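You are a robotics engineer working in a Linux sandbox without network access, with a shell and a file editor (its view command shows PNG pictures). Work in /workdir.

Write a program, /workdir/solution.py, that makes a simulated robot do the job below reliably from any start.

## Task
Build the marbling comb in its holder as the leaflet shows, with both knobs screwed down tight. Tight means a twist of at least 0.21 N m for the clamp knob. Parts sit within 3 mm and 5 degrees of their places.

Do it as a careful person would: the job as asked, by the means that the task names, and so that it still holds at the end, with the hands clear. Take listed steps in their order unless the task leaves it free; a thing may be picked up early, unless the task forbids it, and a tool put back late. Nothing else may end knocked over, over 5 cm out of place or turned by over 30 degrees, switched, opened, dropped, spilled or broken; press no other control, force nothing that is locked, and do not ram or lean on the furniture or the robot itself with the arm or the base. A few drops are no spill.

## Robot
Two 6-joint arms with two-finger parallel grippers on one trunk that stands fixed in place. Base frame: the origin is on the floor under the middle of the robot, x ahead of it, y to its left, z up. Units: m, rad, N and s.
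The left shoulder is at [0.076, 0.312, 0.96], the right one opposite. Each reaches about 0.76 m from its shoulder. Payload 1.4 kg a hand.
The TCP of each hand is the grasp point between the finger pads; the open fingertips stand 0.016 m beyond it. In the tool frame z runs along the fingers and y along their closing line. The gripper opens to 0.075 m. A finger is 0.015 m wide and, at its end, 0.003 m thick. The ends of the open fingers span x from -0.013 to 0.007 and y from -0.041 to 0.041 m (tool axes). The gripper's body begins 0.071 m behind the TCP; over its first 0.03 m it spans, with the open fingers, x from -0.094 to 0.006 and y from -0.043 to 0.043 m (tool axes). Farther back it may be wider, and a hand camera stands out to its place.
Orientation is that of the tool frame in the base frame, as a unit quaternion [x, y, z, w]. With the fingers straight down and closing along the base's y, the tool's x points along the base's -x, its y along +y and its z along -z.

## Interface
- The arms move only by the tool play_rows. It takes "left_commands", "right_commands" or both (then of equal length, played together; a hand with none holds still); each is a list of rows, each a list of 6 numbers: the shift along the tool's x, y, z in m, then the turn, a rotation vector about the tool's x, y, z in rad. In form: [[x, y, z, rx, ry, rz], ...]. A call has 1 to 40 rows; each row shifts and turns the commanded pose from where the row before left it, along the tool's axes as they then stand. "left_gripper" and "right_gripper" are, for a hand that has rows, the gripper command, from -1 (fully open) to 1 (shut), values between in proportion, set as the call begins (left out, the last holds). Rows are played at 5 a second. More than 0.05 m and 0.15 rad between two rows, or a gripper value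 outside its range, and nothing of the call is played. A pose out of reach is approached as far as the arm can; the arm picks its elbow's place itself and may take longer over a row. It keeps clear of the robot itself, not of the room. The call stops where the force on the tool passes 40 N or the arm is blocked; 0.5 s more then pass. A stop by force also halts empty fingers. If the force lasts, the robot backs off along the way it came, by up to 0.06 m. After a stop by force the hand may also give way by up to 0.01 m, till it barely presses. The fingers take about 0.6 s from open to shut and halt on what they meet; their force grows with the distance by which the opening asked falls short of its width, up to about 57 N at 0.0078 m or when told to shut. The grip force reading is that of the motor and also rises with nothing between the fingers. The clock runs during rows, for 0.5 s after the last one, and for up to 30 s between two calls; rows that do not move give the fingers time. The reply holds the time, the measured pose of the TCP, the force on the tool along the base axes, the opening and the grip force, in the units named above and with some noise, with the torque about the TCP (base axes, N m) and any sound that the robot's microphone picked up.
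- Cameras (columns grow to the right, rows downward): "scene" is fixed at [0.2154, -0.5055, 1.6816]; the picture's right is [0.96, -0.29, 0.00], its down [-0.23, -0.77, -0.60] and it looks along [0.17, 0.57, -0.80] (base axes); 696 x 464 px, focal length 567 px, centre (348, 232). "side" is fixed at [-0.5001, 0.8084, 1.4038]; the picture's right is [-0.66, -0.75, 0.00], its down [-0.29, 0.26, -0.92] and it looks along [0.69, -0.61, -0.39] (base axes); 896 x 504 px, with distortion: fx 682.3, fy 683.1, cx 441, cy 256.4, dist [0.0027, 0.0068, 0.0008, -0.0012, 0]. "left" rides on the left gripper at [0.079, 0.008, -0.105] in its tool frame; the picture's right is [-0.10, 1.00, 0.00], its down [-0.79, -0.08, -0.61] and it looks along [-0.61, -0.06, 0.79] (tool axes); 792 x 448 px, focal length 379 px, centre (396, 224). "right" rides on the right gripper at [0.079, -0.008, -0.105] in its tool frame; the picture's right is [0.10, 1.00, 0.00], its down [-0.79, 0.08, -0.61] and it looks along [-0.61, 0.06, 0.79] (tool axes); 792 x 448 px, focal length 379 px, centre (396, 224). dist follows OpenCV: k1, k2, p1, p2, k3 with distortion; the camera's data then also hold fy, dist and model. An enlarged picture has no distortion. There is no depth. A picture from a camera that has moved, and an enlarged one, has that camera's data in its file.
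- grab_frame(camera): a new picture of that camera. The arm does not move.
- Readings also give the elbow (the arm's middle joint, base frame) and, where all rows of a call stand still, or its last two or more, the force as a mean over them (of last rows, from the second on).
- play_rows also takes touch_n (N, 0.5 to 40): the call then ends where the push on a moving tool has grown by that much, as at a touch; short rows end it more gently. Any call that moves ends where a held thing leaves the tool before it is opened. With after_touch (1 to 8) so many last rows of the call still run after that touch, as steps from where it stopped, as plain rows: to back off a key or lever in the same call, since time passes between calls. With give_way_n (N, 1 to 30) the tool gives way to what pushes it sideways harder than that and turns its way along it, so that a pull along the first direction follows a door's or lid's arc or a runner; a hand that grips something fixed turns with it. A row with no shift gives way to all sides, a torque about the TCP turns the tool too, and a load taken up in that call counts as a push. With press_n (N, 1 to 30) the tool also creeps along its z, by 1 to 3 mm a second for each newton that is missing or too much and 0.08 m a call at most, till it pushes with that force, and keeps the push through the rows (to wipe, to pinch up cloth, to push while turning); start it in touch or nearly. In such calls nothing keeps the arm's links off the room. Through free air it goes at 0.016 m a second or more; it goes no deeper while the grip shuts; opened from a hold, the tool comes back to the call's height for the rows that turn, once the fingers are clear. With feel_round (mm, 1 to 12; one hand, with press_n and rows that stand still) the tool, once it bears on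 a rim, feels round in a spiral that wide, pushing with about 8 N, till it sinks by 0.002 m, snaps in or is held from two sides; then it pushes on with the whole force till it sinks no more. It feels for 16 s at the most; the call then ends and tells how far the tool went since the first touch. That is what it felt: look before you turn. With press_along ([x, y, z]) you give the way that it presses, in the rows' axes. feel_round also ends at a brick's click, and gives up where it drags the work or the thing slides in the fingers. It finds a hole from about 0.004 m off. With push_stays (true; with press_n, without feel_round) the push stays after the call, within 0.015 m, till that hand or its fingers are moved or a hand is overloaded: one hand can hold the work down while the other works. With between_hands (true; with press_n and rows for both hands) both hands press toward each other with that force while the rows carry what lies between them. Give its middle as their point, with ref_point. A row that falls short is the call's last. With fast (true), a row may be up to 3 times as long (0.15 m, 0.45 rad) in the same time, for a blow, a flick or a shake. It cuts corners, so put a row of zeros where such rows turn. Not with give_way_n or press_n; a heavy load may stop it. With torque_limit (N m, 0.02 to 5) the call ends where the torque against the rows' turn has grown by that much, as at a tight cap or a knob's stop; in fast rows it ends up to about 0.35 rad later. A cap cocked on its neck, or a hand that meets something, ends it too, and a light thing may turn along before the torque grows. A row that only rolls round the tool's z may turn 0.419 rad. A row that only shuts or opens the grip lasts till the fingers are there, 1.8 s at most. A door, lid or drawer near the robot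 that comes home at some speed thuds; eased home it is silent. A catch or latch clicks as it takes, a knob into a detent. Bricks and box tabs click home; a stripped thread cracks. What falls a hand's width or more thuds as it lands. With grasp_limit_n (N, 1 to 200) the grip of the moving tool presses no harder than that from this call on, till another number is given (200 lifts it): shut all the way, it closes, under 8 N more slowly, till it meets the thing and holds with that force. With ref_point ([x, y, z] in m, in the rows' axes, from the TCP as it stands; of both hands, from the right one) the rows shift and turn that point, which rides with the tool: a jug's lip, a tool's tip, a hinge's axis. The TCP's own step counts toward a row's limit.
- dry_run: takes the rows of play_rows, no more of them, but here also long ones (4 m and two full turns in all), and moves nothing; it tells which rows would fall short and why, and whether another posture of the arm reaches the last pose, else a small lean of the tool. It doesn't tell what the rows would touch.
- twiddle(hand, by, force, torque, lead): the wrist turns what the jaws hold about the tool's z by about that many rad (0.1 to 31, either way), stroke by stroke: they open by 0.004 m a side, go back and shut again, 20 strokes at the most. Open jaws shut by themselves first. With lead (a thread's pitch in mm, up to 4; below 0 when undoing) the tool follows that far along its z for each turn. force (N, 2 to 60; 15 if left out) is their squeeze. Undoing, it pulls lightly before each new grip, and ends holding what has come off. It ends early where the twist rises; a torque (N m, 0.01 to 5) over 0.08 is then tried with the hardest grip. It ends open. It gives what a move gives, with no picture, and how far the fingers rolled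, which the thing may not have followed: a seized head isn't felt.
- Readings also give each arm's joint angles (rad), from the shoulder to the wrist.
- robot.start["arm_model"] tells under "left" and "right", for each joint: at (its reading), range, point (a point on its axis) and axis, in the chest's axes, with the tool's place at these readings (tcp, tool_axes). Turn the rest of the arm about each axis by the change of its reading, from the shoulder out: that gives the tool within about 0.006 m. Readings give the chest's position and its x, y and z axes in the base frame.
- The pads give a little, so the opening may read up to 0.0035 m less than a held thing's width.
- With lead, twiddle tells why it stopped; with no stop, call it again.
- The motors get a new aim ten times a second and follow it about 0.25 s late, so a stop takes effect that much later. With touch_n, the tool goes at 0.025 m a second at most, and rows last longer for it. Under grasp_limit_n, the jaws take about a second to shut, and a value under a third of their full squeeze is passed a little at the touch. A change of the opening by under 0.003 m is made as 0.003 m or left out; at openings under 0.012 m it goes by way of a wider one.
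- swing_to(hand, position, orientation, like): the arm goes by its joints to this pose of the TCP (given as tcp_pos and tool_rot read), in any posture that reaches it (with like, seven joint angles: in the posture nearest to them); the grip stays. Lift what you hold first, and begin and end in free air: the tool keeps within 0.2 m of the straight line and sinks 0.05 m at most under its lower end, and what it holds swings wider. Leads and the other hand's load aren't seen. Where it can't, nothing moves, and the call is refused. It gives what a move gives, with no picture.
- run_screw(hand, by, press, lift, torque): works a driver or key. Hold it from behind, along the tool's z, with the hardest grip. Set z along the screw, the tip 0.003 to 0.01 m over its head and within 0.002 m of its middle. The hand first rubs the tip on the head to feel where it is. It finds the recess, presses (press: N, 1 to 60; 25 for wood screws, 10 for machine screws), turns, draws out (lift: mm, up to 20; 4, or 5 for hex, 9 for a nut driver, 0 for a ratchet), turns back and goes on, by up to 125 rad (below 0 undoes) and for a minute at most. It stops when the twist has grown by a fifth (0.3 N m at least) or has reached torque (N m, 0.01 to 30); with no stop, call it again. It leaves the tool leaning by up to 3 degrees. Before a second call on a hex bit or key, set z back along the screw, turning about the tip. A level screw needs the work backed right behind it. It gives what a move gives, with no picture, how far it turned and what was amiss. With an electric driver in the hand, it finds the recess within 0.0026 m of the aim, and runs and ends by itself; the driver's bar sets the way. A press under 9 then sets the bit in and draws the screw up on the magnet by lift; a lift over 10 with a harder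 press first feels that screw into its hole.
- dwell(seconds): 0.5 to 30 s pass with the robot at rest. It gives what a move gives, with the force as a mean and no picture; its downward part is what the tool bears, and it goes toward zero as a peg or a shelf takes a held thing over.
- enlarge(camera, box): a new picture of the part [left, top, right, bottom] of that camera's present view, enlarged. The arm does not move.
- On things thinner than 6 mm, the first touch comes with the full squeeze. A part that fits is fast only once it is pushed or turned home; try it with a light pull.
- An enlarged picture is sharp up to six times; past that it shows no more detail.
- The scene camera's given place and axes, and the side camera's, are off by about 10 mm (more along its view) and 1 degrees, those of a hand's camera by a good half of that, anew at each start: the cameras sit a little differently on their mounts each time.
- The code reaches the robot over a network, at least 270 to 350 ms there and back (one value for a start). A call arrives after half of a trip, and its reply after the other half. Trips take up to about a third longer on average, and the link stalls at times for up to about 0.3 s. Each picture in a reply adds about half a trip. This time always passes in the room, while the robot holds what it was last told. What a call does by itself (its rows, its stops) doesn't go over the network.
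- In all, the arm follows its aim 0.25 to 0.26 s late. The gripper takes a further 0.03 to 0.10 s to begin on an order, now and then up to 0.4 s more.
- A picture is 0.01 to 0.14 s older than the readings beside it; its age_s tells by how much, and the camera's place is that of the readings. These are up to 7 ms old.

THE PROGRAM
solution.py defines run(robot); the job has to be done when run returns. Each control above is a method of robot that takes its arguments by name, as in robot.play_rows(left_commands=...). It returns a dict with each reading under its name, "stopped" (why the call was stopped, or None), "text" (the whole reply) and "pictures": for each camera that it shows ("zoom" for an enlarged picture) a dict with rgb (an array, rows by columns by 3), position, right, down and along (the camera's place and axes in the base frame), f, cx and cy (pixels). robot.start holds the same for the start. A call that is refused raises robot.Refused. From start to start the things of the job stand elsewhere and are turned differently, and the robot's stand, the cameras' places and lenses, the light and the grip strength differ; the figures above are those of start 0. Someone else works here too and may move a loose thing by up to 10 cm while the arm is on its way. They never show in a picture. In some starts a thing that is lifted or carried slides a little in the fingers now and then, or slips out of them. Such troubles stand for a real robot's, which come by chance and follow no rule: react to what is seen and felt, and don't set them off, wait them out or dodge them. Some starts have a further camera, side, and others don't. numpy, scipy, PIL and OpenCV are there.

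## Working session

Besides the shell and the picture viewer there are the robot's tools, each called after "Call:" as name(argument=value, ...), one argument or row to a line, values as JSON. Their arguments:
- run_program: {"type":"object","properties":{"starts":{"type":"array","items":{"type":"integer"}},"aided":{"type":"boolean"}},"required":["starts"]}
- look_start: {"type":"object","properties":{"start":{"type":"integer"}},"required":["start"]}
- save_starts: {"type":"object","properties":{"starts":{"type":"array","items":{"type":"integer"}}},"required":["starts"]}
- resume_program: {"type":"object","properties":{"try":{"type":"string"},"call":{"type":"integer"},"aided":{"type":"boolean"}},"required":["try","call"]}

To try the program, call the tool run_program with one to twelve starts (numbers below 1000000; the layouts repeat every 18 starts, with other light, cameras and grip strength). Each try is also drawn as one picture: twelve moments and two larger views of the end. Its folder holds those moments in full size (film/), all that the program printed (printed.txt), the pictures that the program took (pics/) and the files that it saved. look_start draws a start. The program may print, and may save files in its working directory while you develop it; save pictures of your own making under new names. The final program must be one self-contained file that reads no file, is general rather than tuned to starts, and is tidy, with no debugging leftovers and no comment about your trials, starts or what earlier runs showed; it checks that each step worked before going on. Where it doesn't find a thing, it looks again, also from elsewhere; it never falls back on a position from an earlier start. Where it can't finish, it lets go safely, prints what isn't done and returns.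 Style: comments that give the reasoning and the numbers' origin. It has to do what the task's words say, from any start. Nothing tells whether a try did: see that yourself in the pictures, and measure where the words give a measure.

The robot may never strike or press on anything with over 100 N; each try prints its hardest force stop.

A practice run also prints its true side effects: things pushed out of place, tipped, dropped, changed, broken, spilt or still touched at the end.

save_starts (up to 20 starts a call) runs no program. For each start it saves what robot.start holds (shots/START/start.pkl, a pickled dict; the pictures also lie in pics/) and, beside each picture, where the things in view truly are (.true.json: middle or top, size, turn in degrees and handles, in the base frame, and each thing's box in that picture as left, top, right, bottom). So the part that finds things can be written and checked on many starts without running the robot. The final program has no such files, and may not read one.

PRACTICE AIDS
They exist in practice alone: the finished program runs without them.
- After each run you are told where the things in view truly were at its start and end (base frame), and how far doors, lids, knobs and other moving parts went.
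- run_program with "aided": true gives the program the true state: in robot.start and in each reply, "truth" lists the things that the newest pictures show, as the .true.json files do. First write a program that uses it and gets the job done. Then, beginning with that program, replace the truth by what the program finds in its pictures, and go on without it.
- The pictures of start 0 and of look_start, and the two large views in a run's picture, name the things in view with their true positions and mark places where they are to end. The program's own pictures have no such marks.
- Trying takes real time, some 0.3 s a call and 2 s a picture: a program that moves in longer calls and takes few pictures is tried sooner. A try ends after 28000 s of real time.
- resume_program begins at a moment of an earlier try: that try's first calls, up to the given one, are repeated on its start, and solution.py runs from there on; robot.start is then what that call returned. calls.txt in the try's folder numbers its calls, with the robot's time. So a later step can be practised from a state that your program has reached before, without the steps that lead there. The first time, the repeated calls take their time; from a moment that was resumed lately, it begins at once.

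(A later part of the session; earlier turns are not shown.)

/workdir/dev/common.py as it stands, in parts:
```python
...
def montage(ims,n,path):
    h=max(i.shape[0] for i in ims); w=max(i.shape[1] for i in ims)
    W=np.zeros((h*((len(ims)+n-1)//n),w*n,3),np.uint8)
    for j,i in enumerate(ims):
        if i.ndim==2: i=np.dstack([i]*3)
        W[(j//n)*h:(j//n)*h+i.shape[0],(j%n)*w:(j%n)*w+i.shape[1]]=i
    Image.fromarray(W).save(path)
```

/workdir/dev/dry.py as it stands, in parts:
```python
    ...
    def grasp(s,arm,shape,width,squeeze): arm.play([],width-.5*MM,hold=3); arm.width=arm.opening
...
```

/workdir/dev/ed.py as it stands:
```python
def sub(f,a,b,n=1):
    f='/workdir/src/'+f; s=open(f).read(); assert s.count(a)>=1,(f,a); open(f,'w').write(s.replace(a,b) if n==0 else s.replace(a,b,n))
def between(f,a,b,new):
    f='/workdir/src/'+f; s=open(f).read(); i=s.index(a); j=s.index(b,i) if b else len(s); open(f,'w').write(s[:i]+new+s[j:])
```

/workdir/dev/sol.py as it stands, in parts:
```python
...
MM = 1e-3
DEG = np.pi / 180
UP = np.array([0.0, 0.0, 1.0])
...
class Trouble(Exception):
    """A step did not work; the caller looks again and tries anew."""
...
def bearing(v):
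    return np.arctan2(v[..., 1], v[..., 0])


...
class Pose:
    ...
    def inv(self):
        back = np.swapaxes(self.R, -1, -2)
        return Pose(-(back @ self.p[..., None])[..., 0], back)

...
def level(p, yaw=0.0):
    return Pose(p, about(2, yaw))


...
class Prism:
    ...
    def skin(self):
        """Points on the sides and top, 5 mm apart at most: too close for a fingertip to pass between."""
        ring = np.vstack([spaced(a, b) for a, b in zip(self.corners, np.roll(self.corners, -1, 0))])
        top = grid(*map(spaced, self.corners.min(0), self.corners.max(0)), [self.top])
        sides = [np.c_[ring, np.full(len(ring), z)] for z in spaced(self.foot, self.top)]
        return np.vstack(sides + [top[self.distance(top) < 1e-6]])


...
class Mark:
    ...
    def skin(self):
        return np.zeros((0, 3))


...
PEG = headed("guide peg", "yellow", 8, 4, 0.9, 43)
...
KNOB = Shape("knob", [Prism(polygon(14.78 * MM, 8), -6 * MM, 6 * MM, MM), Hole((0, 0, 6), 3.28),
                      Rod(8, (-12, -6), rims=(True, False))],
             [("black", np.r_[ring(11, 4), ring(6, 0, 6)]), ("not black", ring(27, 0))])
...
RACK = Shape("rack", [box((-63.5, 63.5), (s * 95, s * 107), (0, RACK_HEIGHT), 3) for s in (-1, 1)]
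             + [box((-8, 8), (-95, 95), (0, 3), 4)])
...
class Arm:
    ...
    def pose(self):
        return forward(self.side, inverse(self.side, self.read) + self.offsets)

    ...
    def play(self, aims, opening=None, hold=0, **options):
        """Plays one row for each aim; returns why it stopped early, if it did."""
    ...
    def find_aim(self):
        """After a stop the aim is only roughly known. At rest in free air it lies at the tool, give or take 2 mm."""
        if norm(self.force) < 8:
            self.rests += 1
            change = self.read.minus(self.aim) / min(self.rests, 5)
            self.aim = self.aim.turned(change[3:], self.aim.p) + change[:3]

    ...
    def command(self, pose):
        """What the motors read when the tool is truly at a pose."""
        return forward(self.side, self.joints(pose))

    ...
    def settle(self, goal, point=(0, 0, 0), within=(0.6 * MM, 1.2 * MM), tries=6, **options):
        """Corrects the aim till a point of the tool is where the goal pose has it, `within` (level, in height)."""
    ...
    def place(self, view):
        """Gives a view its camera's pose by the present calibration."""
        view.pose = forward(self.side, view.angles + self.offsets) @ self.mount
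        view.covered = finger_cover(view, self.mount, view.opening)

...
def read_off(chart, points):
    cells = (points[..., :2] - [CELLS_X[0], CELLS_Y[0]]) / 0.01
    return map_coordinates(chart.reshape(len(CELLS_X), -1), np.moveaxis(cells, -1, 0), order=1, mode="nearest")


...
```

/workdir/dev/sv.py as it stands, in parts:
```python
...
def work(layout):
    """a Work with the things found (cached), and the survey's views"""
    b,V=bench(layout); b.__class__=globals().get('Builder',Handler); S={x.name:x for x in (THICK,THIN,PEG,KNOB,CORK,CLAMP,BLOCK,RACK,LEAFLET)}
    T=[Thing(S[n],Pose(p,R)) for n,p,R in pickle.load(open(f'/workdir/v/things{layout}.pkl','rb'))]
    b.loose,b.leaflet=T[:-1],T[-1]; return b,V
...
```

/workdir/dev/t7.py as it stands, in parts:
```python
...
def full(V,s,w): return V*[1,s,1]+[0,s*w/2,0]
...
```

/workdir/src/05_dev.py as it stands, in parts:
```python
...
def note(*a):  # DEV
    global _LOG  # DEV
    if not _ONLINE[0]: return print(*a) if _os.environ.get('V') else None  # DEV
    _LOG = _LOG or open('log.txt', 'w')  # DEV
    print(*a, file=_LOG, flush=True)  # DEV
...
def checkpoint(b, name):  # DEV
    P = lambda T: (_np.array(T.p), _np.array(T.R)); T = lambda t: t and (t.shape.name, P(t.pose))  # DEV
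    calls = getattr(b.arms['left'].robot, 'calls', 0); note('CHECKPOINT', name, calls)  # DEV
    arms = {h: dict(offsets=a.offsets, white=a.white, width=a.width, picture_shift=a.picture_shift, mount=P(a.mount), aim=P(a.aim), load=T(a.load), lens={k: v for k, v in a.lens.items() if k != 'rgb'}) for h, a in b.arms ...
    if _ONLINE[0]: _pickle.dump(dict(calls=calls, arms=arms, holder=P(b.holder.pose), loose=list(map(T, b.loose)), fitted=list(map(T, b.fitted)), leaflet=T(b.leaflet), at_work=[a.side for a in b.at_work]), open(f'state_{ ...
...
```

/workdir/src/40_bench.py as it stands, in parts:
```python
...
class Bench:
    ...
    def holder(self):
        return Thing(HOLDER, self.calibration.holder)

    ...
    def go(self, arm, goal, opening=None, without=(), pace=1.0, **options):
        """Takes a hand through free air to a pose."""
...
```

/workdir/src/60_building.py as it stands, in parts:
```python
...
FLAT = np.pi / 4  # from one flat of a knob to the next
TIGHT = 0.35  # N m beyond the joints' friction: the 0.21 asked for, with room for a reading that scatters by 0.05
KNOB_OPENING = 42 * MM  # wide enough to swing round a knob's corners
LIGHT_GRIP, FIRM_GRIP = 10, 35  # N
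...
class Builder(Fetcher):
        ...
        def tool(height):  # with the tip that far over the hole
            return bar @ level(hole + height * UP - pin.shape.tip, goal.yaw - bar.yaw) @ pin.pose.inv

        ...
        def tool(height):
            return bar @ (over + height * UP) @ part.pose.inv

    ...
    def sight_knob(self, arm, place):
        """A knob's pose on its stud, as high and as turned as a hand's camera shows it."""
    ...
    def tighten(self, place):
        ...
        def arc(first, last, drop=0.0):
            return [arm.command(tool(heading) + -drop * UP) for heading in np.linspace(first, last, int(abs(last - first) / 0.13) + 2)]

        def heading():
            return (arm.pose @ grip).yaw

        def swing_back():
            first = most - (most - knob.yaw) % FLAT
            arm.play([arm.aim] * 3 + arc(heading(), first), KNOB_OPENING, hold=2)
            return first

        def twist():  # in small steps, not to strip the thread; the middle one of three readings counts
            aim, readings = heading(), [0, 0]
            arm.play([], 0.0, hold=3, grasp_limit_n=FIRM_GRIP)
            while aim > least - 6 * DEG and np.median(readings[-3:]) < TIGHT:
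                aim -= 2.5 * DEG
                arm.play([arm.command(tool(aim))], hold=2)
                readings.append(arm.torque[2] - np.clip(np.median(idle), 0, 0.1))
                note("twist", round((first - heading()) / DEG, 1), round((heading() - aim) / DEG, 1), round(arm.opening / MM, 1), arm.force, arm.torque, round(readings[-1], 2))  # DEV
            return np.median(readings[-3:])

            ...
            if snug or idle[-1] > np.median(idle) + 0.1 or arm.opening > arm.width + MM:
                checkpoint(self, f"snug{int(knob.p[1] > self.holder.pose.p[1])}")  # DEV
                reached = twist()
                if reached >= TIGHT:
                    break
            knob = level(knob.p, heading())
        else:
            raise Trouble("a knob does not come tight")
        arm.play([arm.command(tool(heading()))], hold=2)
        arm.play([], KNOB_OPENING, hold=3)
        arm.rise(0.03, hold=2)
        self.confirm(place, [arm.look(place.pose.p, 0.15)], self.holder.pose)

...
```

```bash
cd /workdir; cat > dev/p1.py <<'EOF'
from ed import *
between('60_building.py','''        def twist():''','''        arm.play([arm.command(tool(heading()))], hold=2)
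        arm.play([], KNOB_OPENING''','''        def twist():  # in small steps, not to strip the thread; the middle one of the last three readings counts
            aim, readings = heading(), []
            arm.play([], 0.0, hold=3, grasp_limit_n=FIRM_GRIP)
            while aim > least and (len(readings) < 3 or np.median(readings[-3:]) < TIGHT):
                aim -= 2.5 * DEG
                arm.play([arm.command(tool(aim))], hold=2)
                readings.append(arm.torque[2] - np.clip(np.median(idle), 0, 0.1))
                note("twist", round((first - heading()) / DEG, 1), round((heading() - aim) / DEG, 1), round(arm.opening / MM, 1), arm.force, arm.torque, round(readings[-1], 2))  # DEV
            return np.median(readings[-3:]) if len(readings) >= 3 else SNUG

        knob, idle, reached = place.pose + 18 * MM * UP, [0.05], 0.0  # idle: the torques read after free strokes
        self.go(arm, tool((least + most) / 2), KNOB_OPENING, hold=2)
        knob = self.sight_knob(arm, place)
        for stroke in range(60):
            first, snug = swing_back(), reached >= SNUG
            arm.find_aim()
            if snug or stroke % 6 == 5:  # it sinks by a millimetre a turn, and once snug it can slip in the fingers
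                knob = self.sight_knob(arm, place)
                first = swing_back()
            arm.settle(tool(first), grip.p, (1.5 * MM, 2 * MM), 2)
            self.grasp(arm, KNOB, 0.031, LIGHT_GRIP)
            if not snug:
                stopped = arm.play(arc(first, least, 1.5 * MM), hold=2, torque_limit=SNUG)
                snug = stopped or heading() > least + 4 * DEG or arm.torque[2] > np.median(idle) + SNUG or arm.opening > arm.width + MM
                note("stroke", stroke, round((first - heading()) / DEG, 1), round((heading() - least) / DEG, 1), round(arm.opening / MM, 1), arm.force, arm.torque, snug)  # DEV
                idle += [] if stopped else [arm.torque[2]]
            if snug:
                checkpoint(self, f"snug{int(knob.p[1] > self.holder.pose.p[1])}")  # DEV
                reached = twist()
                if reached >= TIGHT:
                    break
            knob = level(knob.p, heading())
        else:
            raise Trouble("a knob does not come tight")
''')
sub('60_building.py','''TIGHT = 0.35  # N m beyond the joints' friction: the 0.21 asked for, with room for a reading that scatters by 0.05
''','''SNUG, TIGHT = 0.12, 0.35  # N m beyond the joints' friction; the 0.21 asked for, with room for readings that scatter by 0.05
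''')
EOF
cd dev; python p1.py; cd ..; python build.py lib; cat src/40_bench.py; cat dev/o1.txt dev/o2.txt
```

```text
# ---------------------------------------------------------------- the bench

def spot(side, x, y, z, heading, tilt, roll=0):
    """A tool pose given for the left arm, in m and degrees (heading: toward the middle); mirrored for the right."""
    s = SIDE[side]
    return Pose([x, s * y, z], hand_turn(-s * heading * DEG, tilt * DEG) @ about(2, s * roll * DEG))


def resting(height, lean, count, period=2 * np.pi):
    """Poses over the base frame's origin, at `count` bearings."""
    return [Pose(height * UP, about(2, k * period / count) @ about(1, lean * DEG)) for k in range(count)]


# How each part usually rests, with its origin's height over the table. A pin or peg that lies leans on its head and tip.
LYING = {THICK: resting(5.9 * MM, 84.5, 12), THIN: resting(5.9 * MM, 84.5, 12), PEG: resting(7.5 * MM, 82, 12),
         KNOB: resting(12 * MM, 0, 2, np.pi / 4)}
RESTS = {THICK: resting(59.5 * MM, 0, 1), THIN: resting(59.5 * MM, 0, 1), PEG: resting(7.5 * MM, 82, 24),
         KNOB: LYING[KNOB] + resting(38 * MM, 0, 1), BLOCK: resting(26 * MM, 0, 45, np.pi), STRIP: resting(19 * MM, 0, 90, np.pi)}


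def strip_rests(strip, table):
    """How a strip may lie where it is: on the rack, on the table, or propped on the rack's ends at about 20 degrees."""
    rests = ((RACK_HEIGHT, 0), (0, 0), (7, -20), (7, 20))
    return [Pose(np.r_[strip.pose.p[:2], table + THICKNESS[strip.shape] + height * MM],
                 about(2, wrap(strip.pose.yaw, np.pi)) @ about(1, roll * DEG)) for height, roll in rests]


class Bench:
    """What stands on the table, how it is found and how a hand gets past it."""

    def __init__(self, robot):
        self.arms = {side: Arm(robot, side) for side in SIDE}
        self.calibration = Calibration(self.arms)
        self.loose, self.fitted, self.leaflet = [], [], None
        self.paint = {}  # for each kind of pin, the splashes on the table that look like its head
        self.misses = []  # things that a close look did not confirm
        self.at_work = set()  # the arms that are not parked at their sides

    @property
    def holder(self):
        return Thing(HOLDER, self.calibration.holder)

    @property
    def table(self):
        return self.holder.pose.p[2] - BAR_HEIGHT

    def leaflet_at(self, x, y):
        return Thing(LEAFLET, self.holder.pose @ Pose([x, y, 3 * MM - BAR_HEIGHT], about(1, LEAFLET_LEAN)))

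    def things(self, without=()):
        """All that is known. Until the leaflet is found, it is taken to stand all along the holder's back."""
        leaflets = [self.leaflet] if self.leaflet else [self.leaflet_at(0.04, y) for y in (-0.18, 0.18)]
        fixed = [self.holder, Thing(COUNTER, self.holder.pose)] + leaflets
        return [thing for thing in fixed + self.fitted + self.loose if thing not in without]

    def other(self, arm):
        return self.arms["left" if arm.side == "right" else "right"]

    def obstacles(self, arm, without=()):
        other = self.other(arm)
        hand = [Thing(HAND, other.pose)] + [other.held() for _ in [other.load] if other.load]
        return self.things(without) + hand * (other in self.at_work and arm in self.at_work)

    # ------------------------------------------------------------ keeping clear

    def clearance(self, arm, poses, opening, without=(), load=None, floor=0.0):
        """For a stack of tool poses: how far the hand, and a load in it, stay from the table and all things."""
        camera, opening = arm.mount @ (-CAMERA_BEHIND * MM * UP), np.broadcast_to(opening, len(poses.p))
        fingers = (poses @ hand_corners(opening))[..., 2].min(-1) + 3 * MM  # their tips may all but touch the table
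        lowest = np.minimum(fingers, (poses @ camera)[..., 2] - CAMERA_RADIUS * MM)
        gaps, things = lowest - self.table + floor, self.obstacles(arm, without)
        # The plate that carries the arms reaches 0.13 m ahead at shoulder height.
        for point, radius in ((camera, CAMERA_RADIUS * MM), (np.array([-0.044, 0, -0.085]), 0.05), (np.zeros(3), 0.04)):
            gaps = np.minimum(gaps, (poses @ point - [0.13, 0, 0.96])[..., ::2].max(-1) - radius)
        # Its foot reaches 0.15 m ahead up to a height of 0.85 m, and the robot keeps the wrist's joints 63 mm from that.
        wrist = link_ends(arm.side, arm.joints(poses))[:, 1:, ::2]
        gaps = np.minimum(gaps, norm((wrist - [0.15, 0.85]).clip(0)).min(-1) - 0.063)
        cloud = np.vstack([thing.pose @ thing.shape.skin for thing in things])
        middles = poses @ np.array([0, 0, -0.08])
        cloud = cloud[np.all((cloud > middles.min(0, initial=9) - 0.16) & (cloud < middles.max(0, initial=-9) + 0.16), 1)]
        tree = cKDTree(cloud)
        for k in np.flatnonzero(gaps > 0):
            near = cloud[tree.query_ball_point(middles[k], 0.15)]
            near = near[near[:, 2] > lowest[k] - 0.04]
            gaps[k] = hand_distance(poses[k].inv @ near, opening[k], camera).min(initial=min(gaps[k], 0.04))
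        if load:
            points = poses @ (load.pose @ load.shape.skin[::len(load.shape.skin) // 250 + 1])
            gaps = np.minimum(gaps, np.minimum(points[..., 2] - self.table, points[..., 0] - 0.13).min(-1))
            for thing in things:
                gaps = np.minimum(gaps, thing.distance(points).min(-1))
        return gaps

    def detours(self, arm, start, goal):
        """Yields ways between two poses, as their corners in joint space: raised ever higher, then at random."""
        first, last, raising = arm.joints(start), arm.joints(goal), np.array([0, -1, 0, 1, 0, 0])  # keeps the tool's tilt
        for up, down in sorted(grid(*[(0, 0.08, 0.17, 0.3, 0.45)] * 2), key=sum):
            yield [first] + [(q + by * raising).clip(JOINT_LOW, JOINT_HIGH) for q, by in ((first, up), (last, down)) if by] + [last]
        steps = RANDOM.uniform([0, 0.6], [0.6, 1], (2000, 2))[..., None] * goal.minus(start)
        scatter = np.linspace(0.03, 0.15, 2000)[:, None, None] * (RANDOM.normal(size=(2000, 2, 3)) + 0.7 * UP)
        vias = start.turned(steps[..., 3:], start.p) + steps[..., :3] + scatter
        fine = (arm.leeway(vias) > 0.05) & np.all((vias.p > [0.22, -0.55, 0.8]) & (vias.p < [0.75, 0.55, 1.2]), -1)
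        corners = arm.joints(vias[fine.all(1)])
        for pair in corners[::len(corners) // 75 + 1]:
            yield [first, *pair, last]

    def route(self, arm, start, goal, opening, without=(), load=None):
        """Poses to swing through from start to goal, and the pace that is safe."""
        detours, best, most = self.detours(arm, start, goal), None, -1.0
        for tried in range(400):
            corners = np.array(next(detours, best))
            if tried > 100 and len(best) > 2:  # bend the best way so far
                corners = best.copy()
                corners[1:-1] = RANDOM.normal(best[1:-1], 0.05).clip(JOINT_LOW, JOINT_HIGH)
            legs = [np.linspace(a, b, int(np.abs(b - a).max() / 0.03) + 2) for a, b in zip(corners, corners[1:])]
            poses = forward(arm.side, np.vstack(legs) + arm.offsets)
            from_ends = np.array([norm(poses.p - poses.p[k]) for k in (0, -1)])
            # Under way, the hand stays above whatever may have been put on the table unseen.
            gaps = self.clearance(arm, poses, opening, without, load, -np.minimum(0.055, 0.2 * from_ends.min(0)))

            def spare(wanted, widening):
                return np.min(gaps - np.minimum(wanted, (gaps[[0, -1], None] - 2 * MM + widening * from_ends).min(0)))

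            # The arm cuts corners by up to a centimetre at speed, but less so near a move's ends.
            if spare(15 * MM, 0.25) >= 0:
                return forward(arm.side, corners[1:] + arm.offsets), 1.0
            if spare(7 * MM, 0.05) > most:
                best, most = corners, spare(7 * MM, 0.05)
            if tried >= 24 and most >= 0:
                break
        if most < -2 * MM:
            raise Trouble(f"there is no clear way for the {arm.side} hand")
        return forward(arm.side, best[1:] + arm.offsets), 0.35

    def go(self, arm, goal, opening=None, without=(), pace=1.0, **options):
        """Takes a hand through free air to a pose."""
        if arm.leeway(goal) < 0:
            raise Trouble("a pose is out of reach")
        if arm not in self.at_work:  # unless both were set to work, one hand waits at its side
            for other in list(self.at_work):
                self.park(other)
            self.at_work.add(arm)
        if opening is not None and self.clearance(arm, arm.pose[None], opening)[0] < 6 * MM and opening < arm.opening - 3 * MM:
            arm.rise(0.03, pace=0.4)  # else the closing fingers would catch what they have just let go
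        for _ in range(3):  # the robot may cut a swing short to keep clear of itself
            arm.find_aim()
            way, safe = self.route(arm, arm.pose, goal, max(arm.opening, opening or 0), without, arm.load)
            stopped = arm.swing(*way, pace=min(pace, safe), opening=opening, **options)
            arm.check_load()
            if stopped != "fell short":
                break
        if stopped:
            raise Trouble(f"the {arm.side} hand stopped on its way: {stopped}")

    def park(self, arm):
        self.go(arm, spot(arm.side, 0.28, 0.43, 0.98, 10, 12), hold=1)
        self.at_work.remove(arm)

    # ------------------------------------------------------------ looking round

    def vantages(self, arm, points, count=500):
        """Random free poses of a hand, and how well its camera sees each of the points from there (0 to 1)."""
        x, y, z, heading, tilt, roll = RANDOM.uniform([0.22, -0.05, 0.9, -60, -10, -40], [0.66, 0.52, 1.03, 100, 50, 40], (8 * count, 6)).T
        s = SIDE[arm.side]
        poses = Pose(np.c_[x, s * y, z], hand_turn(-s * heading * DEG, tilt * DEG) @ about(2, roll * DEG))
        poses = poses[arm.leeway(poses) > 0.2][:count]
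        poses = poses[self.clearance(arm, poses, 0.0, floor=-0.09) > 0.03]  # over whatever may stand unknown
        probe, values = arm.foresee(0.0), []
        for pose in poses:
            probe.pose = pose @ arm.mount
            seen = probe.shows(probe.project(points), 20)
            for thing in (self.holder, self.leaflet or self.leaflet_at(0.15, 0)):
                seen[seen] = ~thing.hides(probe.pose.p, points[seen], 4 * MM)
            values.append(seen * np.minimum(1, (0.32 / norm(points - probe.pose.p)) ** 2))
        return poses, np.array(values)

    def viewpoint(self, arm, points, opening, near=None, shun=None, without=()):
        """A free pose from which a hand's camera sees the points well: close by, `near` a tool pose, and not from `shun`."""
        count, middle, probe = 4000, points.mean(0), arm.foresee(opening)
        aside = 260 if arm.load else 60  # a thing in the hand takes up the middle of the picture
        heading, tilt, roll, column, row, distance = RANDOM.uniform([-1.4, -0.2, -0.7, 396 - aside, 50, 0.15],
                                                                    [1.4, 1.1, 0.7, 396 + aside, 150, 0.5], (count, 6)).T
        R = hand_turn(bearing(middle - arm.base) + heading, tilt) @ about(2, roll)
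        sight = unit(np.c_[np.c_[column, row] - probe.centre, np.full(count, probe.f)]) * distance[:, None]
        poses = Pose(middle - (R @ (arm.mount @ sight)[..., None])[..., 0], R)
        steep = unit((poses @ arm.mount).p - middle)[:, 2]
        worth = np.minimum(1, 0.19 / distance) * np.clip(steep / 0.45, 0.01, 1)
        if near is not None:
            worth = worth / (1 + 0.4 * norm(poses.minus(near)[:, 3:]))
        if shun is not None:
            worth = worth * np.clip(norm(poses @ arm.mount.p - shun) / 0.12, 0.2, 1)
        order = np.argsort(-worth)
        order = order[arm.leeway(poses[order]) > 0.15]
        free = (k for some in np.array_split(order, 20)
                for k in some[self.clearance(arm, poses[some], opening, load=arm.load) > 0.015])
        screens, best, best_worth = self.obstacles(arm, without), None, 0.0
        for k in free:
            if worth[k] < best_worth:
                break
            probe.pose = poses[k] @ arm.mount
            seen = probe.shows(probe.project(points), 10)
            for thing in screens + [arm.held(poses[k]) for _ in [arm.load] if arm.load]:
                seen[seen] = ~thing.hides(probe.pose.p, points[seen], MM)
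            if worth[k] * seen.mean() ** 2 > best_worth:
                best, best_worth = poses[k], worth[k] * seen.mean() ** 2
        note("viewpoint", arm.side, len(order), round(best_worth, 2))  # DEV
        if best is None:
            raise Trouble(f"the {arm.side} camera has no view of its work")
        return best

    def sweep(self, arm, count, near=None):
        """Yields views that show the arm's half of the table, or the place `near`, from different sides."""
        points = grid(np.arange(0.3, 0.79, 0.03), SIDE[arm.side] * np.arange(-0.09, 0.53, 0.03), [self.table + 0.01])
        points = points[self.holder.distance(points) > 0.005]
        wanted = np.ones(len(points)) if near is None else np.exp(-(norm(points - near) / 0.15) ** 2)
        poses, values = self.vantages(arm, points)
        wanted = wanted / (values.mean(0) + 0.03) ** 0.5  # nooks that few poses show count the more
        for _ in range(count):
            best = (values * wanted).sum(1).argmax()
            wanted = wanted * np.exp(-values[best])
            values[norm(poses.p - poses.p[best]) < 0.09] *= 0.3
            self.go(arm, poses[best], 0.0, hold=1)
            yield arm.look()

    def survey(self):
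        """Calibrates both arms on the holder and returns views of the whole table."""
        views = []
        for arm in self.arms.values():
            self.park(arm)
        for side, arm in self.arms.items():
            for x in (0.27, 0.32, 0.37):
                if x > 0.27:  # something dark lay behind the fingers
                    self.go(arm, spot(side, x, 0.45, 0.95, -20, 12), hold=1)
                views.append(arm.look())
                arm.white = views[-1].white
                if arm.find_mount(views[-1:]):
                    break
            else:
                raise Trouble(f"the {side} camera does not show its fingers")
            for pose in self.sighting_poses(arm):
                if arm.leeway(pose) > 0.1:
                    self.go(arm, pose, 0.0, hold=1)
                    views.append(arm.look())
                    self.calibration.sight(views[-1])
            if len(self.calibration.sightings[side]) < 3:
                raise Trouble(f"the {side} camera does not find the holder")
            for view in self.sweep(arm, 4):
                views.append(view)
                self.calibration.sight(view, 1)
        for view in views:
            self.arms[view.side].place(view)
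        return views

    def sighting_poses(self, arm):
        """Postures that tell the six joints' offsets apart. The first ones are safe with the holder unknown."""
        yield spot(arm.side, 0.42, 0.10, 1.0, 10, 24)
        yield spot(arm.side, 0.31, 0.10, 0.96, 12, 35, -30)
        if not self.calibration.sightings[arm.side]:
            yield spot(arm.side, 0.36, 0.28, 0.97, 20, 35)
        if self.calibration.sightings[arm.side]:
            x, y, _ = self.holder.pose.p * [1, SIDE[arm.side], 1]
            yield spot(arm.side, x - 0.08, y + 0.12, 0.92, 10, 45)
            yield spot(arm.side, x - 0.12, y + 0.22, 0.92, 62, 33, 35)
            yield spot(arm.side, x - 0.12, y + 0.37, 0.93, 34, 45)

    # ------------------------------------------------------------ finding things

    def scan(self, views):
        screens = [self.holder.pose @ HOLDER.solids[k].skin() for k in (0, -1, -2)]  # the bar and its two posts
        return Scan(views, screens + [thing.pose @ thing.shape.skin for thing in [self.leaflet] + self.fitted])

    def may_lie(self, thing):
        """Whether a thing is on the table and not behind the leaflet, and a raised knob has a block under it."""
        (x, y, z), (behind, aside, _) = (frame.pose.inv @ thing.pose.p for frame in (self.holder, self.leaflet))
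        blocks = [block.distance(thing.pose.p[None])[0] for block in self.loose if block.shape is BLOCK]
        afloat = thing.shape is KNOB and z + BAR_HEIGHT > 25 * MM and min(blocks, default=1) > 14 * MM
        return TABLE_FRONT < x < TABLE_BACK and y < TABLE_SIDE and (behind < 0 or abs(aside) > 0.21) and not afloat

    def candidates(self, scan, shape, rests, count, taken=()):
        """The things that are most likely parts of a kind, by their colours and their fit to the views' edges."""
        small, misses, found = len(shape.skin) < 500, [miss for miss in self.misses if miss.shape is shape], []
        search = scan.search(shape, [rest + self.table * UP for rest in rests], 0.05 if small else 0.3, taken)
        search = (entry for entry in search if self.may_lie(entry[1]))
        for score, thing in itertools.islice(search, count and count + small + len(misses)):
            spread = [3 * MM, 3 * MM, 1.5 * MM, DEG, DEG, 12 * DEG] if small else [4 * MM, 4 * MM, 2 * MM, 0.5 * DEG, 0.5 * DEG, 2 * DEG]
            fit = track(scan.views, thing, spread, (3, 2) if small else (8, 5, 3, 2), [self.holder], thing.pose.p)
            note("candidate", shape.name, round(score, 2), round(fit.share, 2), fit.count, (self.holder.pose.inv @ fit.pose.p / MM).round(), round(fit.pose.yaw / DEG))  # DEV
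            doubts = sum(norm(miss.pose.p - fit.pose.p) < 0.015 for miss in misses)
            found.append((score * fit.share * 0.5 ** doubts, thing.at(fit.pose)))
        return [thing for _, thing in sorted(found, key=lambda entry: -entry[0])[:count]]

    def find_things(self, views):
        """Finds all that stands on the table in views of it. The hands must be empty."""
        if not self.leaflet:
            spread = [0.022, 0.06, 0.5 * MM, 0.001, 0.001, 0.08]
            fits = [locate(views, self.leaflet_at(0.11, 0), spread, [self.holder], tries=0) for _ in range(2)]
            self.leaflet = Thing(LEAFLET, max(fits, key=lambda fit: fit.count).pose)
        scan, counts = self.scan(views), collections.Counter(KIT) - collections.Counter(thing.shape for thing in self.fitted)
        known = [thing for thing in self.loose if thing.shape in THICKNESS and thing not in self.misses]
        self.loose = [thing for thing in self.loose if thing.shape is RACK]
        self.find_strips(scan, [shape for shape in THICKNESS if counts[shape]], known)
        for shape in (BLOCK, THICK, THIN, PEG, KNOB):
            rests, taken = RESTS[shape], [thing for thing in self.loose if shape is BLOCK and thing.shape in THICKNESS]
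            if shape in self.paint:  # by now a pin may have fallen
                rests, taken = rests + LYING[shape][:1], self.paint[shape]
            elif shape in (THICK, THIN):
                self.paint[shape] = [thing for _, thing in scan.search(shape, [LYING[shape][0] + self.table * UP], 0.08)]
            self.loose += self.candidates(scan, shape, rests, counts[shape], taken)

    def find_strips(self, scan, shapes, known):
        """Finds the strips. Unless one lies where it is known, the cork is told by its speckles: it is three times as grainy."""
        def corkiness(strip):
            return sum(1 if old.shape is CORK else -1 for old in known if norm(old.pose.p - strip.pose.p) < 0.025) + grain(strip)

        def grain(strip):
            points, values = strip.pose @ (grid((-15, 15), np.arange(-160, 161, 2), [0]) * MM), [[0.01]]
            for view in scan.views:
                pixels = view.project(points)
                step = 1.5 * unit(view.project(points + MM * strip.pose.R[:, 1]) - pixels)
                before, here, after = (view.brightness(pixels + k * step) for k in (-1, 0, 1))
                sharp = view.shows(pixels, 5) & (norm(points - view.pose.p) < 0.33) & (view.sample("wood", pixels) > 0.3)
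                values.append(np.abs(before + after - 2 * here)[sharp])
            return np.median(np.concatenate(values))

        strips = self.candidates(scan, STRIP, RESTS[STRIP], len(shapes))
        if len(strips) < len(shapes):
            raise Trouble("a strip is not in sight")
        for strip, shape in zip(sorted(strips, key=corkiness, reverse=True), shapes):
            fits = [track(scan.views, Thing(shape, rest), [2 * MM, 2 * MM, MM, 0.5 * DEG, 0.5 * DEG, DEG], (6, 4, 3, 2), [self.holder], rest.p)
                    for rest in strip_rests(Thing(shape, strip.pose), self.table)]
            note("strip", shape.name, [round(fit.score, 2) for fit in fits])  # DEV
            pose = max(fits, key=lambda fit: fit.score).pose
            if not self.loose:  # the cork starts on the rack's far half
                self.loose.append(Thing(RACK, level(np.r_[pose.p[:2], self.table], pose.yaw) @ Pose([-38 * MM, 0, 0])))
            self.loose.append(Thing(shape, pose))
0 ok 421s 147c 50v cpu55 14:clampl0.32 ~l0.034 16:clampr0.33 T45:137 T50:136 GAP (-0.0077, ['fetch_strip', 'hand_over'], '16') LEE (-0.04, ['empty_hands', 'rise'], '18')
1 ok 413s 166c 54v cpu44 14:guidel0.71> ~l0.116 16:clampl0.36 T55:93 T45:96 GAP (-0.0073, ['fetch_strip', 'hand_over'], '16') LEE (0.0, ['park', 'go'], '15')
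2 ok 470s 179c 56v cpu64 ~r0.104 13:guider0.4> 14:guider0.55> 15:knobr0.41 16:clampr0.36 T45:139 T45:96 GAP (-0.0077, ['fetch_strip', 'hand_over'], '16') LEE (0.0, ['park', 'go'], '16')
9 ok 510s 201c 60v cpu60 ~l0.12 14:guidel0.49> 15:clampr0.28 ~r0.057 16:clampr0.37 T60:93 T45:93 GAP (-0.0033, ['fetch_strip', 'hand_over'], '15') LEE (0.06, ['empty_hands', 'rise'], '18')
10 ok 458s 190c 58v cpu55 13:guider0.65> 14:guidel0.67> ~r0.117 16:clampl0.3 T65:93 T75:93 GAP (-0.0069, ['fetch_strip', 'hand_over'], '16') LEE (0.12, ['rake', 'go'], '15')
```

```bash
cd /workdir; while pgrep -f dry.py >/dev/null; do sleep 5; done; cat dev/all13.txt
```

```text
0 ok 421s 147c 50v cpu55 14:clampl0.32 ~l0.034 16:clampr0.33 T45:137 T50:136 GAP (-0.0077, ['fetch_strip', 'hand_over'], '16') LEE (-0.04, ['empty_hands', 'rise'], '18')
1 ok 413s 166c 54v cpu44 14:guidel0.71> ~l0.116 16:clampl0.36 T55:93 T45:96 GAP (-0.0073, ['fetch_strip', 'hand_over'], '16') LEE (0.0, ['park', 'go'], '15')
2 ok 470s 179c 56v cpu64 ~r0.104 13:guider0.4> 14:guider0.55> 15:knobr0.41 16:clampr0.36 T45:139 T45:96 GAP (-0.0077, ['fetch_strip', 'hand_over'], '16') LEE (0.0, ['park', 'go'], '16')
3 ok 495s 194c 58v cpu42 13:guider0.67> 14:guidel0.62> ~l0.118 16:clampl0.37 T50:93 T45:96 GAP (-0.0073, ['fetch_strip', 'hand_over'], '16') LEE (0.0, ['park', 'go'], '15')
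4 ok 330s 124c 46v cpu21 16:clampr0.36 T45:139 T45:99 GAP (-0.0077, ['fetch_strip', 'hand_over'], '16') LEE (-0.0, ['park', 'go'], '16')
5 ok 403s 149c 50v cpu30 13:guider0.65> 14:guidel0.64> 16:clampr0.36 T50:139 T55:137 GAP (-0.0077, ['fetch_strip', 'hand_over'], '16') LEE (0.0, ['park', 'go'], '15')
6 ok 519s 206c 61v cpu71 13:clampr0.47 ~r0.095 13:guider0.65> 14:guider0.17> ~r0.146 ~r0.088 16:clampl0.37 T45:93 T45:93 GAP (-0.0073, ['fetch_strip', 'hand_over'], '16') LEE (0.01, ['empty_hands', 'rise'], '18')
7 ok 420s 161c 52v cpu35 13:guider0.65> 16:clampl0.36 T55:136 T45:137 GAP (-0.0073, ['fetch_strip', 'hand_over'], '16') LEE (-0.03, ['empty_hands', 'rise'], '18')
8 ok 495s 195c 58v cpu88 13:clampl0.48> 13:clampr0.48 ~r0.095 13:guider0.55> 14:guidel0.65> 16:clampl0.36 T45:96 T45:137 GAP (-0.0073, ['fetch_strip', 'hand_over'], '16') LEE (0.01, ['empty_hands', 'rise'], '18')
9 ok 510s 201c 60v cpu60 ~l0.12 14:guidel0.49> 15:clampr0.28 ~r0.057 16:clampr0.37 T60:93 T45:93 GAP (-0.0033, ['fetch_strip', 'hand_over'], '15') LEE (0.06, ['empty_hands', 'rise'], '18')
10 ok 458s 190c 58v cpu55 13:guider0.65> 14:guidel0.67> ~r0.117 16:clampl0.3 T65:93 T75:93 GAP (-0.0069, ['fetch_strip', 'hand_over'], '16') LEE (0.12, ['rake', 'go'], '15')
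11 ok 559s 215c 62v cpu106 13:guider0.6> ~r0.122 ~r0.104 ~r0.079 ~r0.049 16:clampr0.36 T45:136 T45:96 GAP (-0.0077, ['fetch_strip', 'hand_over'], '16') LEE (0.02, ['view_of', 'go'], '15')
12 ok 456s 186c 56v cpu30 14:guidel0.66> 16:clampr0.35> 16:clampl0.36 T55:93 18:knobl0.45> T80:93 GAP (-0.0076, ['fetch_strip', 'hand_over'], '16') LEE (0.09, ['park', 'go'], '15')
13 ok 539s 213c 61v cpu64 14:guidel0.44> ~r0.14 ~r0.131 ~r0.099 ~r0.101 16:clampr0.36 T45:96 18:knobr0.78> T60:93 GAP (-0.0077, ['fetch_strip', 'hand_over'], '16') LEE (0.08, ['rake', 'go'], '15')
14 ok 472s 185c 54v cpu79 13:clampr0.08 ~r0.014 !!13 a clamp bar is out of reach insert/fetch_for/fetch/rake/fetch !!14 a clamp bar is out of reach insert/fetch_for/fetch/rake/fetch 15:clampl0.42 ~l0.114 ~l0.025 ~l0.019 16:clampl0.37 T45:93 T55:93 GAP (-0.0072, ['fetch_strip', 'hand_over'], '16') LEE (0.07, ['fetch', 'rake'], '15')
15 ok 332s 123c 46v cpu17 16:clampl0.37 T45:93 T50:93 GAP (-0.0073, ['fetch_strip', 'hand_over'], '16') LEE (0.1, ['fetch_strip', 'hand_over'], '16')
16 ok 539s 209c 60v cpu86 13:guider0.29> 15:clampr0.55> ~r0.082 ~r0.15 ~r0.102 16:clampr0.37 T45:93 T45:93 GAP (-0.0077, ['fetch_strip', 'hand_over'], '16') LEE (-0.02, ['empty_hands', 'rise'], '18')
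17 ok 461s 181c 56v cpu64 13:guider0.65> ~r0.117 15:knobl0.29 16:clampl0.37 T45:93 T45:93 GAP (-0.0073, ['fetch_strip', 'hand_over'], '16') LEE (0.0, ['park', 'go'], '16')
```

```bash
cd /workdir/dev; F=13 VV=1 STOP=1 timeout 500 python dry.py 14 2>&1 | cut -c1-220; cat t29.py; sed -n 1,200p sv.py | grep -n "^def "
```

```text
STEP 13 guide peg 0.0 1
viewpoint right 860 0.69
toil [0.77 0.47]
viewpoint right 1843 0.59
PLAN clamp bar right 0.06 [-0.  40.  19.3] [ 127. -127.   -0.] None
STROKE right 0.011 [ 60. -36.   6.] [ 24. -18.   0.] -36 0.035 to [ 93. -76.]
viewpoint right 729 0.24
viewpoint right 729 0.88
toil [0.96 0.66]
viewpoint right 1903 0.62
PLAN clamp bar right 0.07 [ 0.     40.2976 19.5885] [ 122. -122.  -11.] None
viewpoint right 744 0.75
TROUBLE a guide peg is out of reach persist:2406/insert:2111/fetch_for:2011/fetch:1971
14 stopped 82s 34c 8v cpu44 13:clampr0.06 ~r0.011 13:clampr0.07 !!13 a guide peg is out of reach insert/fetch_for/fetch GAP (0.0036, ['descend', 'settle'], '13') LEE (0.19, ['view_of', 'go'], '13')
from sv import *
ims=[]
for L in range(18):
    b,V=work(L); H=b.holder.pose
    k=520; im=np.full((330,600,3),235,np.uint8)
    def px(P): P=np.atleast_2d(P); return np.c_[300-P[:,1]*k, 330-(P[:,0]-0.2)*k].round().astype(np.int32)
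    for s in (1,-1):
        for r,c in ((.46,(200,200,255)),(.58,(200,255,200)),(.66,(255,200,200))): cv2.circle(im,tuple(px([.06,.3*s,0])[0].tolist()),int(r*k),c,1)
    col={'thick pin':(220,0,0),'thin pin':(0,0,220),'guide peg':(230,180,0),'knob':(0,0,0),'cork strip':(220,150,80),'clamp bar':(140,90,40),'pin block':(190,160,120),'rack':(60,60,60),'holder':(110,70,40),'leaflet':(255,255,255)}
    T=[b.leaflet,b.holder]+sorted(b.loose,key=lambda t:-len(t.shape.skin))
    for t in T:
        if t.shape is RACK: continue
        for s in (t.shape.solids if t.shape is not LEAFLET else [t.shape]):
            P=s.skin() if t.shape is not LEAFLET else s.skin
            if len(P): cv2.fillConvexPoly(im,cv2.convexHull(px(t.pose@P)),col[t.shape.name])
    cv2.putText(im,str(L),(5,25),0,.8,(255,0,255),2); cv2.rectangle(im,(0,0),(599,329),(0,0,0),1); ims.append(im)
montage(ims[:9],3,'/workdir/v/a.png'); montage(ims[9:],3,'/workdir/v/b.png')
4:def mkview(rgb,pose,f=379.3,cx=396,cy=224,white=None):
6:def survey(s):
11:def top(V,z,x0=0.25,x1=0.85,y0=-0.55,y1=0.55,res=0.002):
18:def dots(v,things,scale=1,others=(),im=None):
24:def crop(v,things,X,w,size=(390,300)):
31:def zooms(path):
36:def shapefit(views,make,x0,sig,pose,spread,reaches=(10,6,4,3,3),others=(),free=0.0006):
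65:def replay(run):
77:def bench(layout):
84:def work(layout):
90:def sheet(run,picks=None,n=3,out='/workdir/v/k.png',scale=.8,over=True):
99:def kept(run,i):
106:def state(run,name):
```

```bash
cd /workdir/dev; cat > t51.py <<'EOF'
from sv import *
import sol
L=int(sys.argv[1]); b,V=work(L); H=b.holder.pose
print('holder',H.p,H.yaw/DEG,'leaflet',(H.inv@b.leaflet.pose.p/MM).round(), (b.leaflet.pose.yaw-H.yaw)/DEG)
for t in b.loose:
    if t.shape in (PEG,KNOB): print(t.shape.name,(H.inv@t.pose.p/MM).round(),t.pose.p, round(bearing(t.pose.R[:,2])/DEG))
thing=min((t for t in b.loose if t.shape is PEG),key=lambda t:t.pose.p[1]) if len(sys.argv)<3 else [t for t in b.loose if t.shape in(PEG,KNOB)][int(sys.argv[2])]
free,toils=b.toil(thing,list(b.arms.values()))
k=1000
def px(P): P=np.atleast_2d(P); return np.c_[450-P[:,1]*k, 500-(P[:,0]-0.35)*k].round().astype(np.int32)
ims=[]
for arm,toil in toils.items():
    im=np.full((500,900,3),235,np.uint8)
    yy,xx=np.mgrid[:500,:900]; P=np.stack([0.35+(500-yy)/k,(450-xx)/k,0*xx],-1)
    T=read_off(toil,P); im=cv2.applyColorMap((T.clip(0,1)*255).astype(np.uint8),cv2.COLORMAP_JET)[...,::-1].copy(); im[read_off(free,P)<0]//=2
    col={'thick pin':(220,0,0),'thin pin':(0,0,220),'guide peg':(230,180,0),'knob':(0,0,0),'cork strip':(220,150,80),'clamp bar':(140,90,40),'pin block':(190,160,120),'rack':(60,60,60),'holder':(110,70,40),'leaflet':(255,255,255)}
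    for t in [b.leaflet,b.holder]+sorted(b.loose,key=lambda t:-len(t.shape.skin)):
        if t.shape is RACK: continue
        for s in t.shape.solids:
            P=s.skin()
            if len(P): cv2.polylines(im,[cv2.convexHull(px(t.pose@P))],True,col[t.shape.name],2)
    ims.append(im)
montage(ims,1,'/workdir/v/a.png')
EOF
python t51.py 14; cat ../src/25_parts.py
```

```text
holder [ 0.6241 -0.0569  0.81  ] 1.6441576631215327 leaflet [112.   0. -67.] 0.18601476229943223
guide peg [-19. 246. -66.] [0.598  0.1887 0.7445] 123
guide peg [ 78. -64. -63.] [ 0.7043 -0.119   0.7466] -120
knob [  31. -262.  -60.] [ 0.6625 -0.3182  0.7502] -93
knob [ 55. 110. -60.] [0.6756 0.0545 0.7499] 107


# ---------------------------------------------------------------- the kit
# Sizes are in mm, from fitting each part's outline to calibrated pictures.

# Tints are log(red/green), log(green/blue) and log(green), each relative to the neutral surfaces;
# the second triple is how far shading and reflections move them.
COLOURS = {
    "pale wood": ((0.18, 0.33, -0.1), (0.05, 0.07, 0.35)),
    "wood": ((0.28, 0.38, -0.25), (0.08, 0.11, 0.4)),
    "dark wood": ((0.30, 0.22, -0.9), (0.09, 0.09, 0.4)),
    "neutral": ((0.0, 0.0, -0.1), (0.06, 0.07, 0.4)),
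    "paper": ((0.01, 0.02, 0.4), (0.08, 0.1, 0.2)),
    "red": ((0.96, 0.02, -0.88), (0.24, 0.13, 0.7)),
    "blue": ((-0.47, -0.39, -0.45), (0.18, 0.12, 0.5)),
    "yellow": ((0.11, 1.05, -0.05), (0.09, 0.33, 0.5)),
    "black": ((0.0, -0.02, -1.2), (0.1, 0.12, 0.45)),
}


def ring(radius, z, count=12):
    return np.c_[polygon(radius, count), np.full(count, z)] * MM


def board(half_x, half_y, z=0):
    """Patches of a wooden rectangle: wood just within its rim and none just beyond."""
    def rim(x, y):
        return np.r_[grid((-x, x), np.arange(-y, y, 12), [z]), grid(np.arange(-x, x, 4), (-y, y), [z])] * MM
    return [("wood", rim(half_x - 6, half_y - 6)), ("not wood", rim(half_x + 12, half_y + 12))]


# The pin bar's frame: origin in the middle of its top, x away from the robot, y along the bar.
BAR_HEIGHT = 71 * MM
TABLE_FRONT, TABLE_SIDE = -0.288, 0.52  # the table's edges in this frame
TABLE_BACK = 0.2  # and how far back on it anything can be reached
STUD_Y, STUD_HEIGHT = 128, 38.7
STUD_TOPS = grid([0], (-STUD_Y, STUD_Y), [STUD_HEIGHT]) * MM
THICK_HOLES = [(12.5, 34 * (k + 0.5), 0) for k in range(-3, 3)]
THIN_HOLES = [(-12.5, 34 * k, 0) for k in range(-3, 4)]
PEG_HOLES = [(0, 153 * s, 0) for s in (-1, 1)]
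BAR = Shape("pin bar", [box((-25.1, 25.1), (-180.1, 180.1), (-12, 0))]
            + [Rod(2.9, (0, STUD_HEIGHT), (0, s * STUD_Y), rims=(False, False), step=2) for s in (-1, 1)]
            + [Hole(c, r) for holes, r in ((THICK_HOLES, 2.56), (THIN_HOLES, 1.64), (PEG_HOLES, 4.08)) for c in holes])
HOLDER = Shape("holder", BAR.solids + [box((-39.5, 39.5), (-199.6, 199.6), (-71, -64.8), 10)]
               + [box((-35.6, 35.6), (s * 166.7, s * 189.7), (-64.8, -2.4)) for s in (-1, 1)], [
    ("pale wood", grid((-20, 0, 20), np.linspace(-172, 172, 12), [0]) * MM),
    ("dark wood", np.r_[grid([-33], np.linspace(-190, 190, 14), [-65]), grid([-35], (-178, 178), (-50, -30, -10)),
                        grid((-20, 0, 20), (-185, 185), [-2])] * MM),
    ("neutral", np.r_[grid([-50], np.linspace(-190, 190, 12), [-71]), grid((-30, 0, 30), (-210, 210), [-2])] * MM)])

HEAD = 11  # the height of a pin's or peg's head; their origin is in the middle of the head, the tip below it


def headed(name, colour, head, shaft, blunt, length, point=5):
    """A pin or peg from the radii of its head, shaft and very tip, its length and the length of its point."""
    top, tip = HEAD / 2, HEAD / 2 - length
    shape = Shape(name, [Rod(head, (-top, top - 0.8), step=0.6),
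                         Rod((head, head - 0.8), (top - 0.8, top), rims=(False, True), step=0.6),
                         Rod(shaft, (tip + point, -top), rims=(False, False)),
                         Rod((blunt, shaft), (tip, tip + point), rims=(True, False), step=0.3)],
                  [(colour, np.r_[ring(head - 2.5, 3, 6), ring(head - 2.5, -3, 6)]),
                   ("not " + colour, np.r_[ring(head + 6, 0, 10), grid([0], [0], (-top - 9, top + 9)) * MM])])
    shape.colour, shape.head, shape.tip = colour, head * MM, tip * MM * UP
    return shape


THICK = headed("thick pin", "red", 6, 2.48, 0.6, 61)
THIN = headed("thin pin", "blue", 6, 1.5, 0.6, 61)
PEG = headed("guide peg", "yellow", 8, 4, 0.9, 43)
PEG.patches += [("wood", grid([0], [0], np.linspace(-30, -14, 5)) * MM), ("not wood", grid([0], (-11, 11), (-28, -16)) * MM)]

# A knob's origin is in the middle of its octagonal grip, under which sits a round boss.
KNOB = Shape("knob", [Prism(polygon(14.78 * MM, 8), -6 * MM, 6 * MM, MM), Hole((0, 0, 6), 3.28),
                      Rod(8, (-12, -6), rims=(True, False))],
             [("black", np.r_[ring(11, 4), ring(6, 0, 6)]), ("not black", ring(27, 0))])
KNOB.tip = -12 * MM * UP

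GIRTH = {THICK: 7 * MM, THIN: 7 * MM, PEG: 9 * MM, KNOB: 16 * MM}  # how near a lying part's origin comes to a wall

# The origin of the strips and of a pin block is in the middle of their top face. The clamp bar's edges are
# rounded, so that it looks a little smaller than the fingers find it.
CORK_THICKNESS, CLAMP_THICKNESS, HANDLE_WIDTH, HANDLE_HEIGHT, STRIP_END = 4, 12, 18, 28, 168
STRIP_HOLES = [Hole((0, s * STUD_Y, 0), 3.6) for s in (-1, 1)]
STRIP_PATCHES = board(22, STRIP_END) + [("not wood", np.array([hole.centre for hole in STRIP_HOLES])),
                                        ("wood", np.vstack([hole.centre + ring(6.5, 0, 6) for hole in STRIP_HOLES]))]
CORK = Shape("cork strip", [box((-22, 22), (-STRIP_END, STRIP_END), (-CORK_THICKNESS, 0), 1.2)] + STRIP_HOLES, STRIP_PATCHES)
CLAMP = Shape("clamp bar", [box((-21.8, 21.8), (-167.7, 167.7), (-11.4, 0), 1.5), box((-8.4, 8.4), (-73.6, 73.6), (0, 27), 4)]
              + STRIP_HOLES, STRIP_PATCHES)
STRIP = Shape("strip", CORK.solids, STRIP_PATCHES[:2])  # either of them, seen from afar
THICKNESS = {CORK: CORK_THICKNESS * MM, CLAMP: CLAMP_THICKNESS * MM}
BLOCK = Shape("pin block", [box((-36, 36), (-76, 76), (-26, 0), 4)], board(36, 76))
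RACK_HEIGHT = 12
RACK = Shape("rack", [box((-63.5, 63.5), (s * 95, s * 107), (0, RACK_HEIGHT), 3) for s in (-1, 1)]
             + [box((-8, 8), (-95, 95), (0, 3), 4)])

# The leaflet's frame lies in its face, x across it and z up along it; it leans back from its foot.
LEAFLET_LEAN = 30 * DEG
LEAFLET = Shape("leaflet", [box((0, 1.5), (-210, 210), (0, 330), 8)],
                [("paper", np.r_[grid([0], (-205, 205), np.arange(10, 320, 20)), grid([0], np.arange(-200, 201, 20), (4, 14))] * MM),
                 ("not paper", np.r_[grid([0], (-222, 222), np.arange(10, 320, 20)), grid([-9], np.arange(-200, 201, 20), [-8])] * MM)])
LEAFLET.skin = grid([0], np.linspace(-210, 210, 36), np.linspace(0, 330, 28)) * MM  # no fingertip comes near it

# A counter 0.9 m high stands just off the table's near left corner; in the pin bar's frame, with 15 mm to spare.
COUNTER = Shape("counter", [box((-600, -255), (520, 760), (-71, 105))])
COUNTER.skin = COUNTER.skin[np.unique((COUNTER.skin / (10 * MM)).round(), axis=0, return_index=True)[1]]

KIT = {CORK: 1, CLAMP: 1, BLOCK: 2, THICK: 6, THIN: 7, PEG: 2, KNOB: 2}
```

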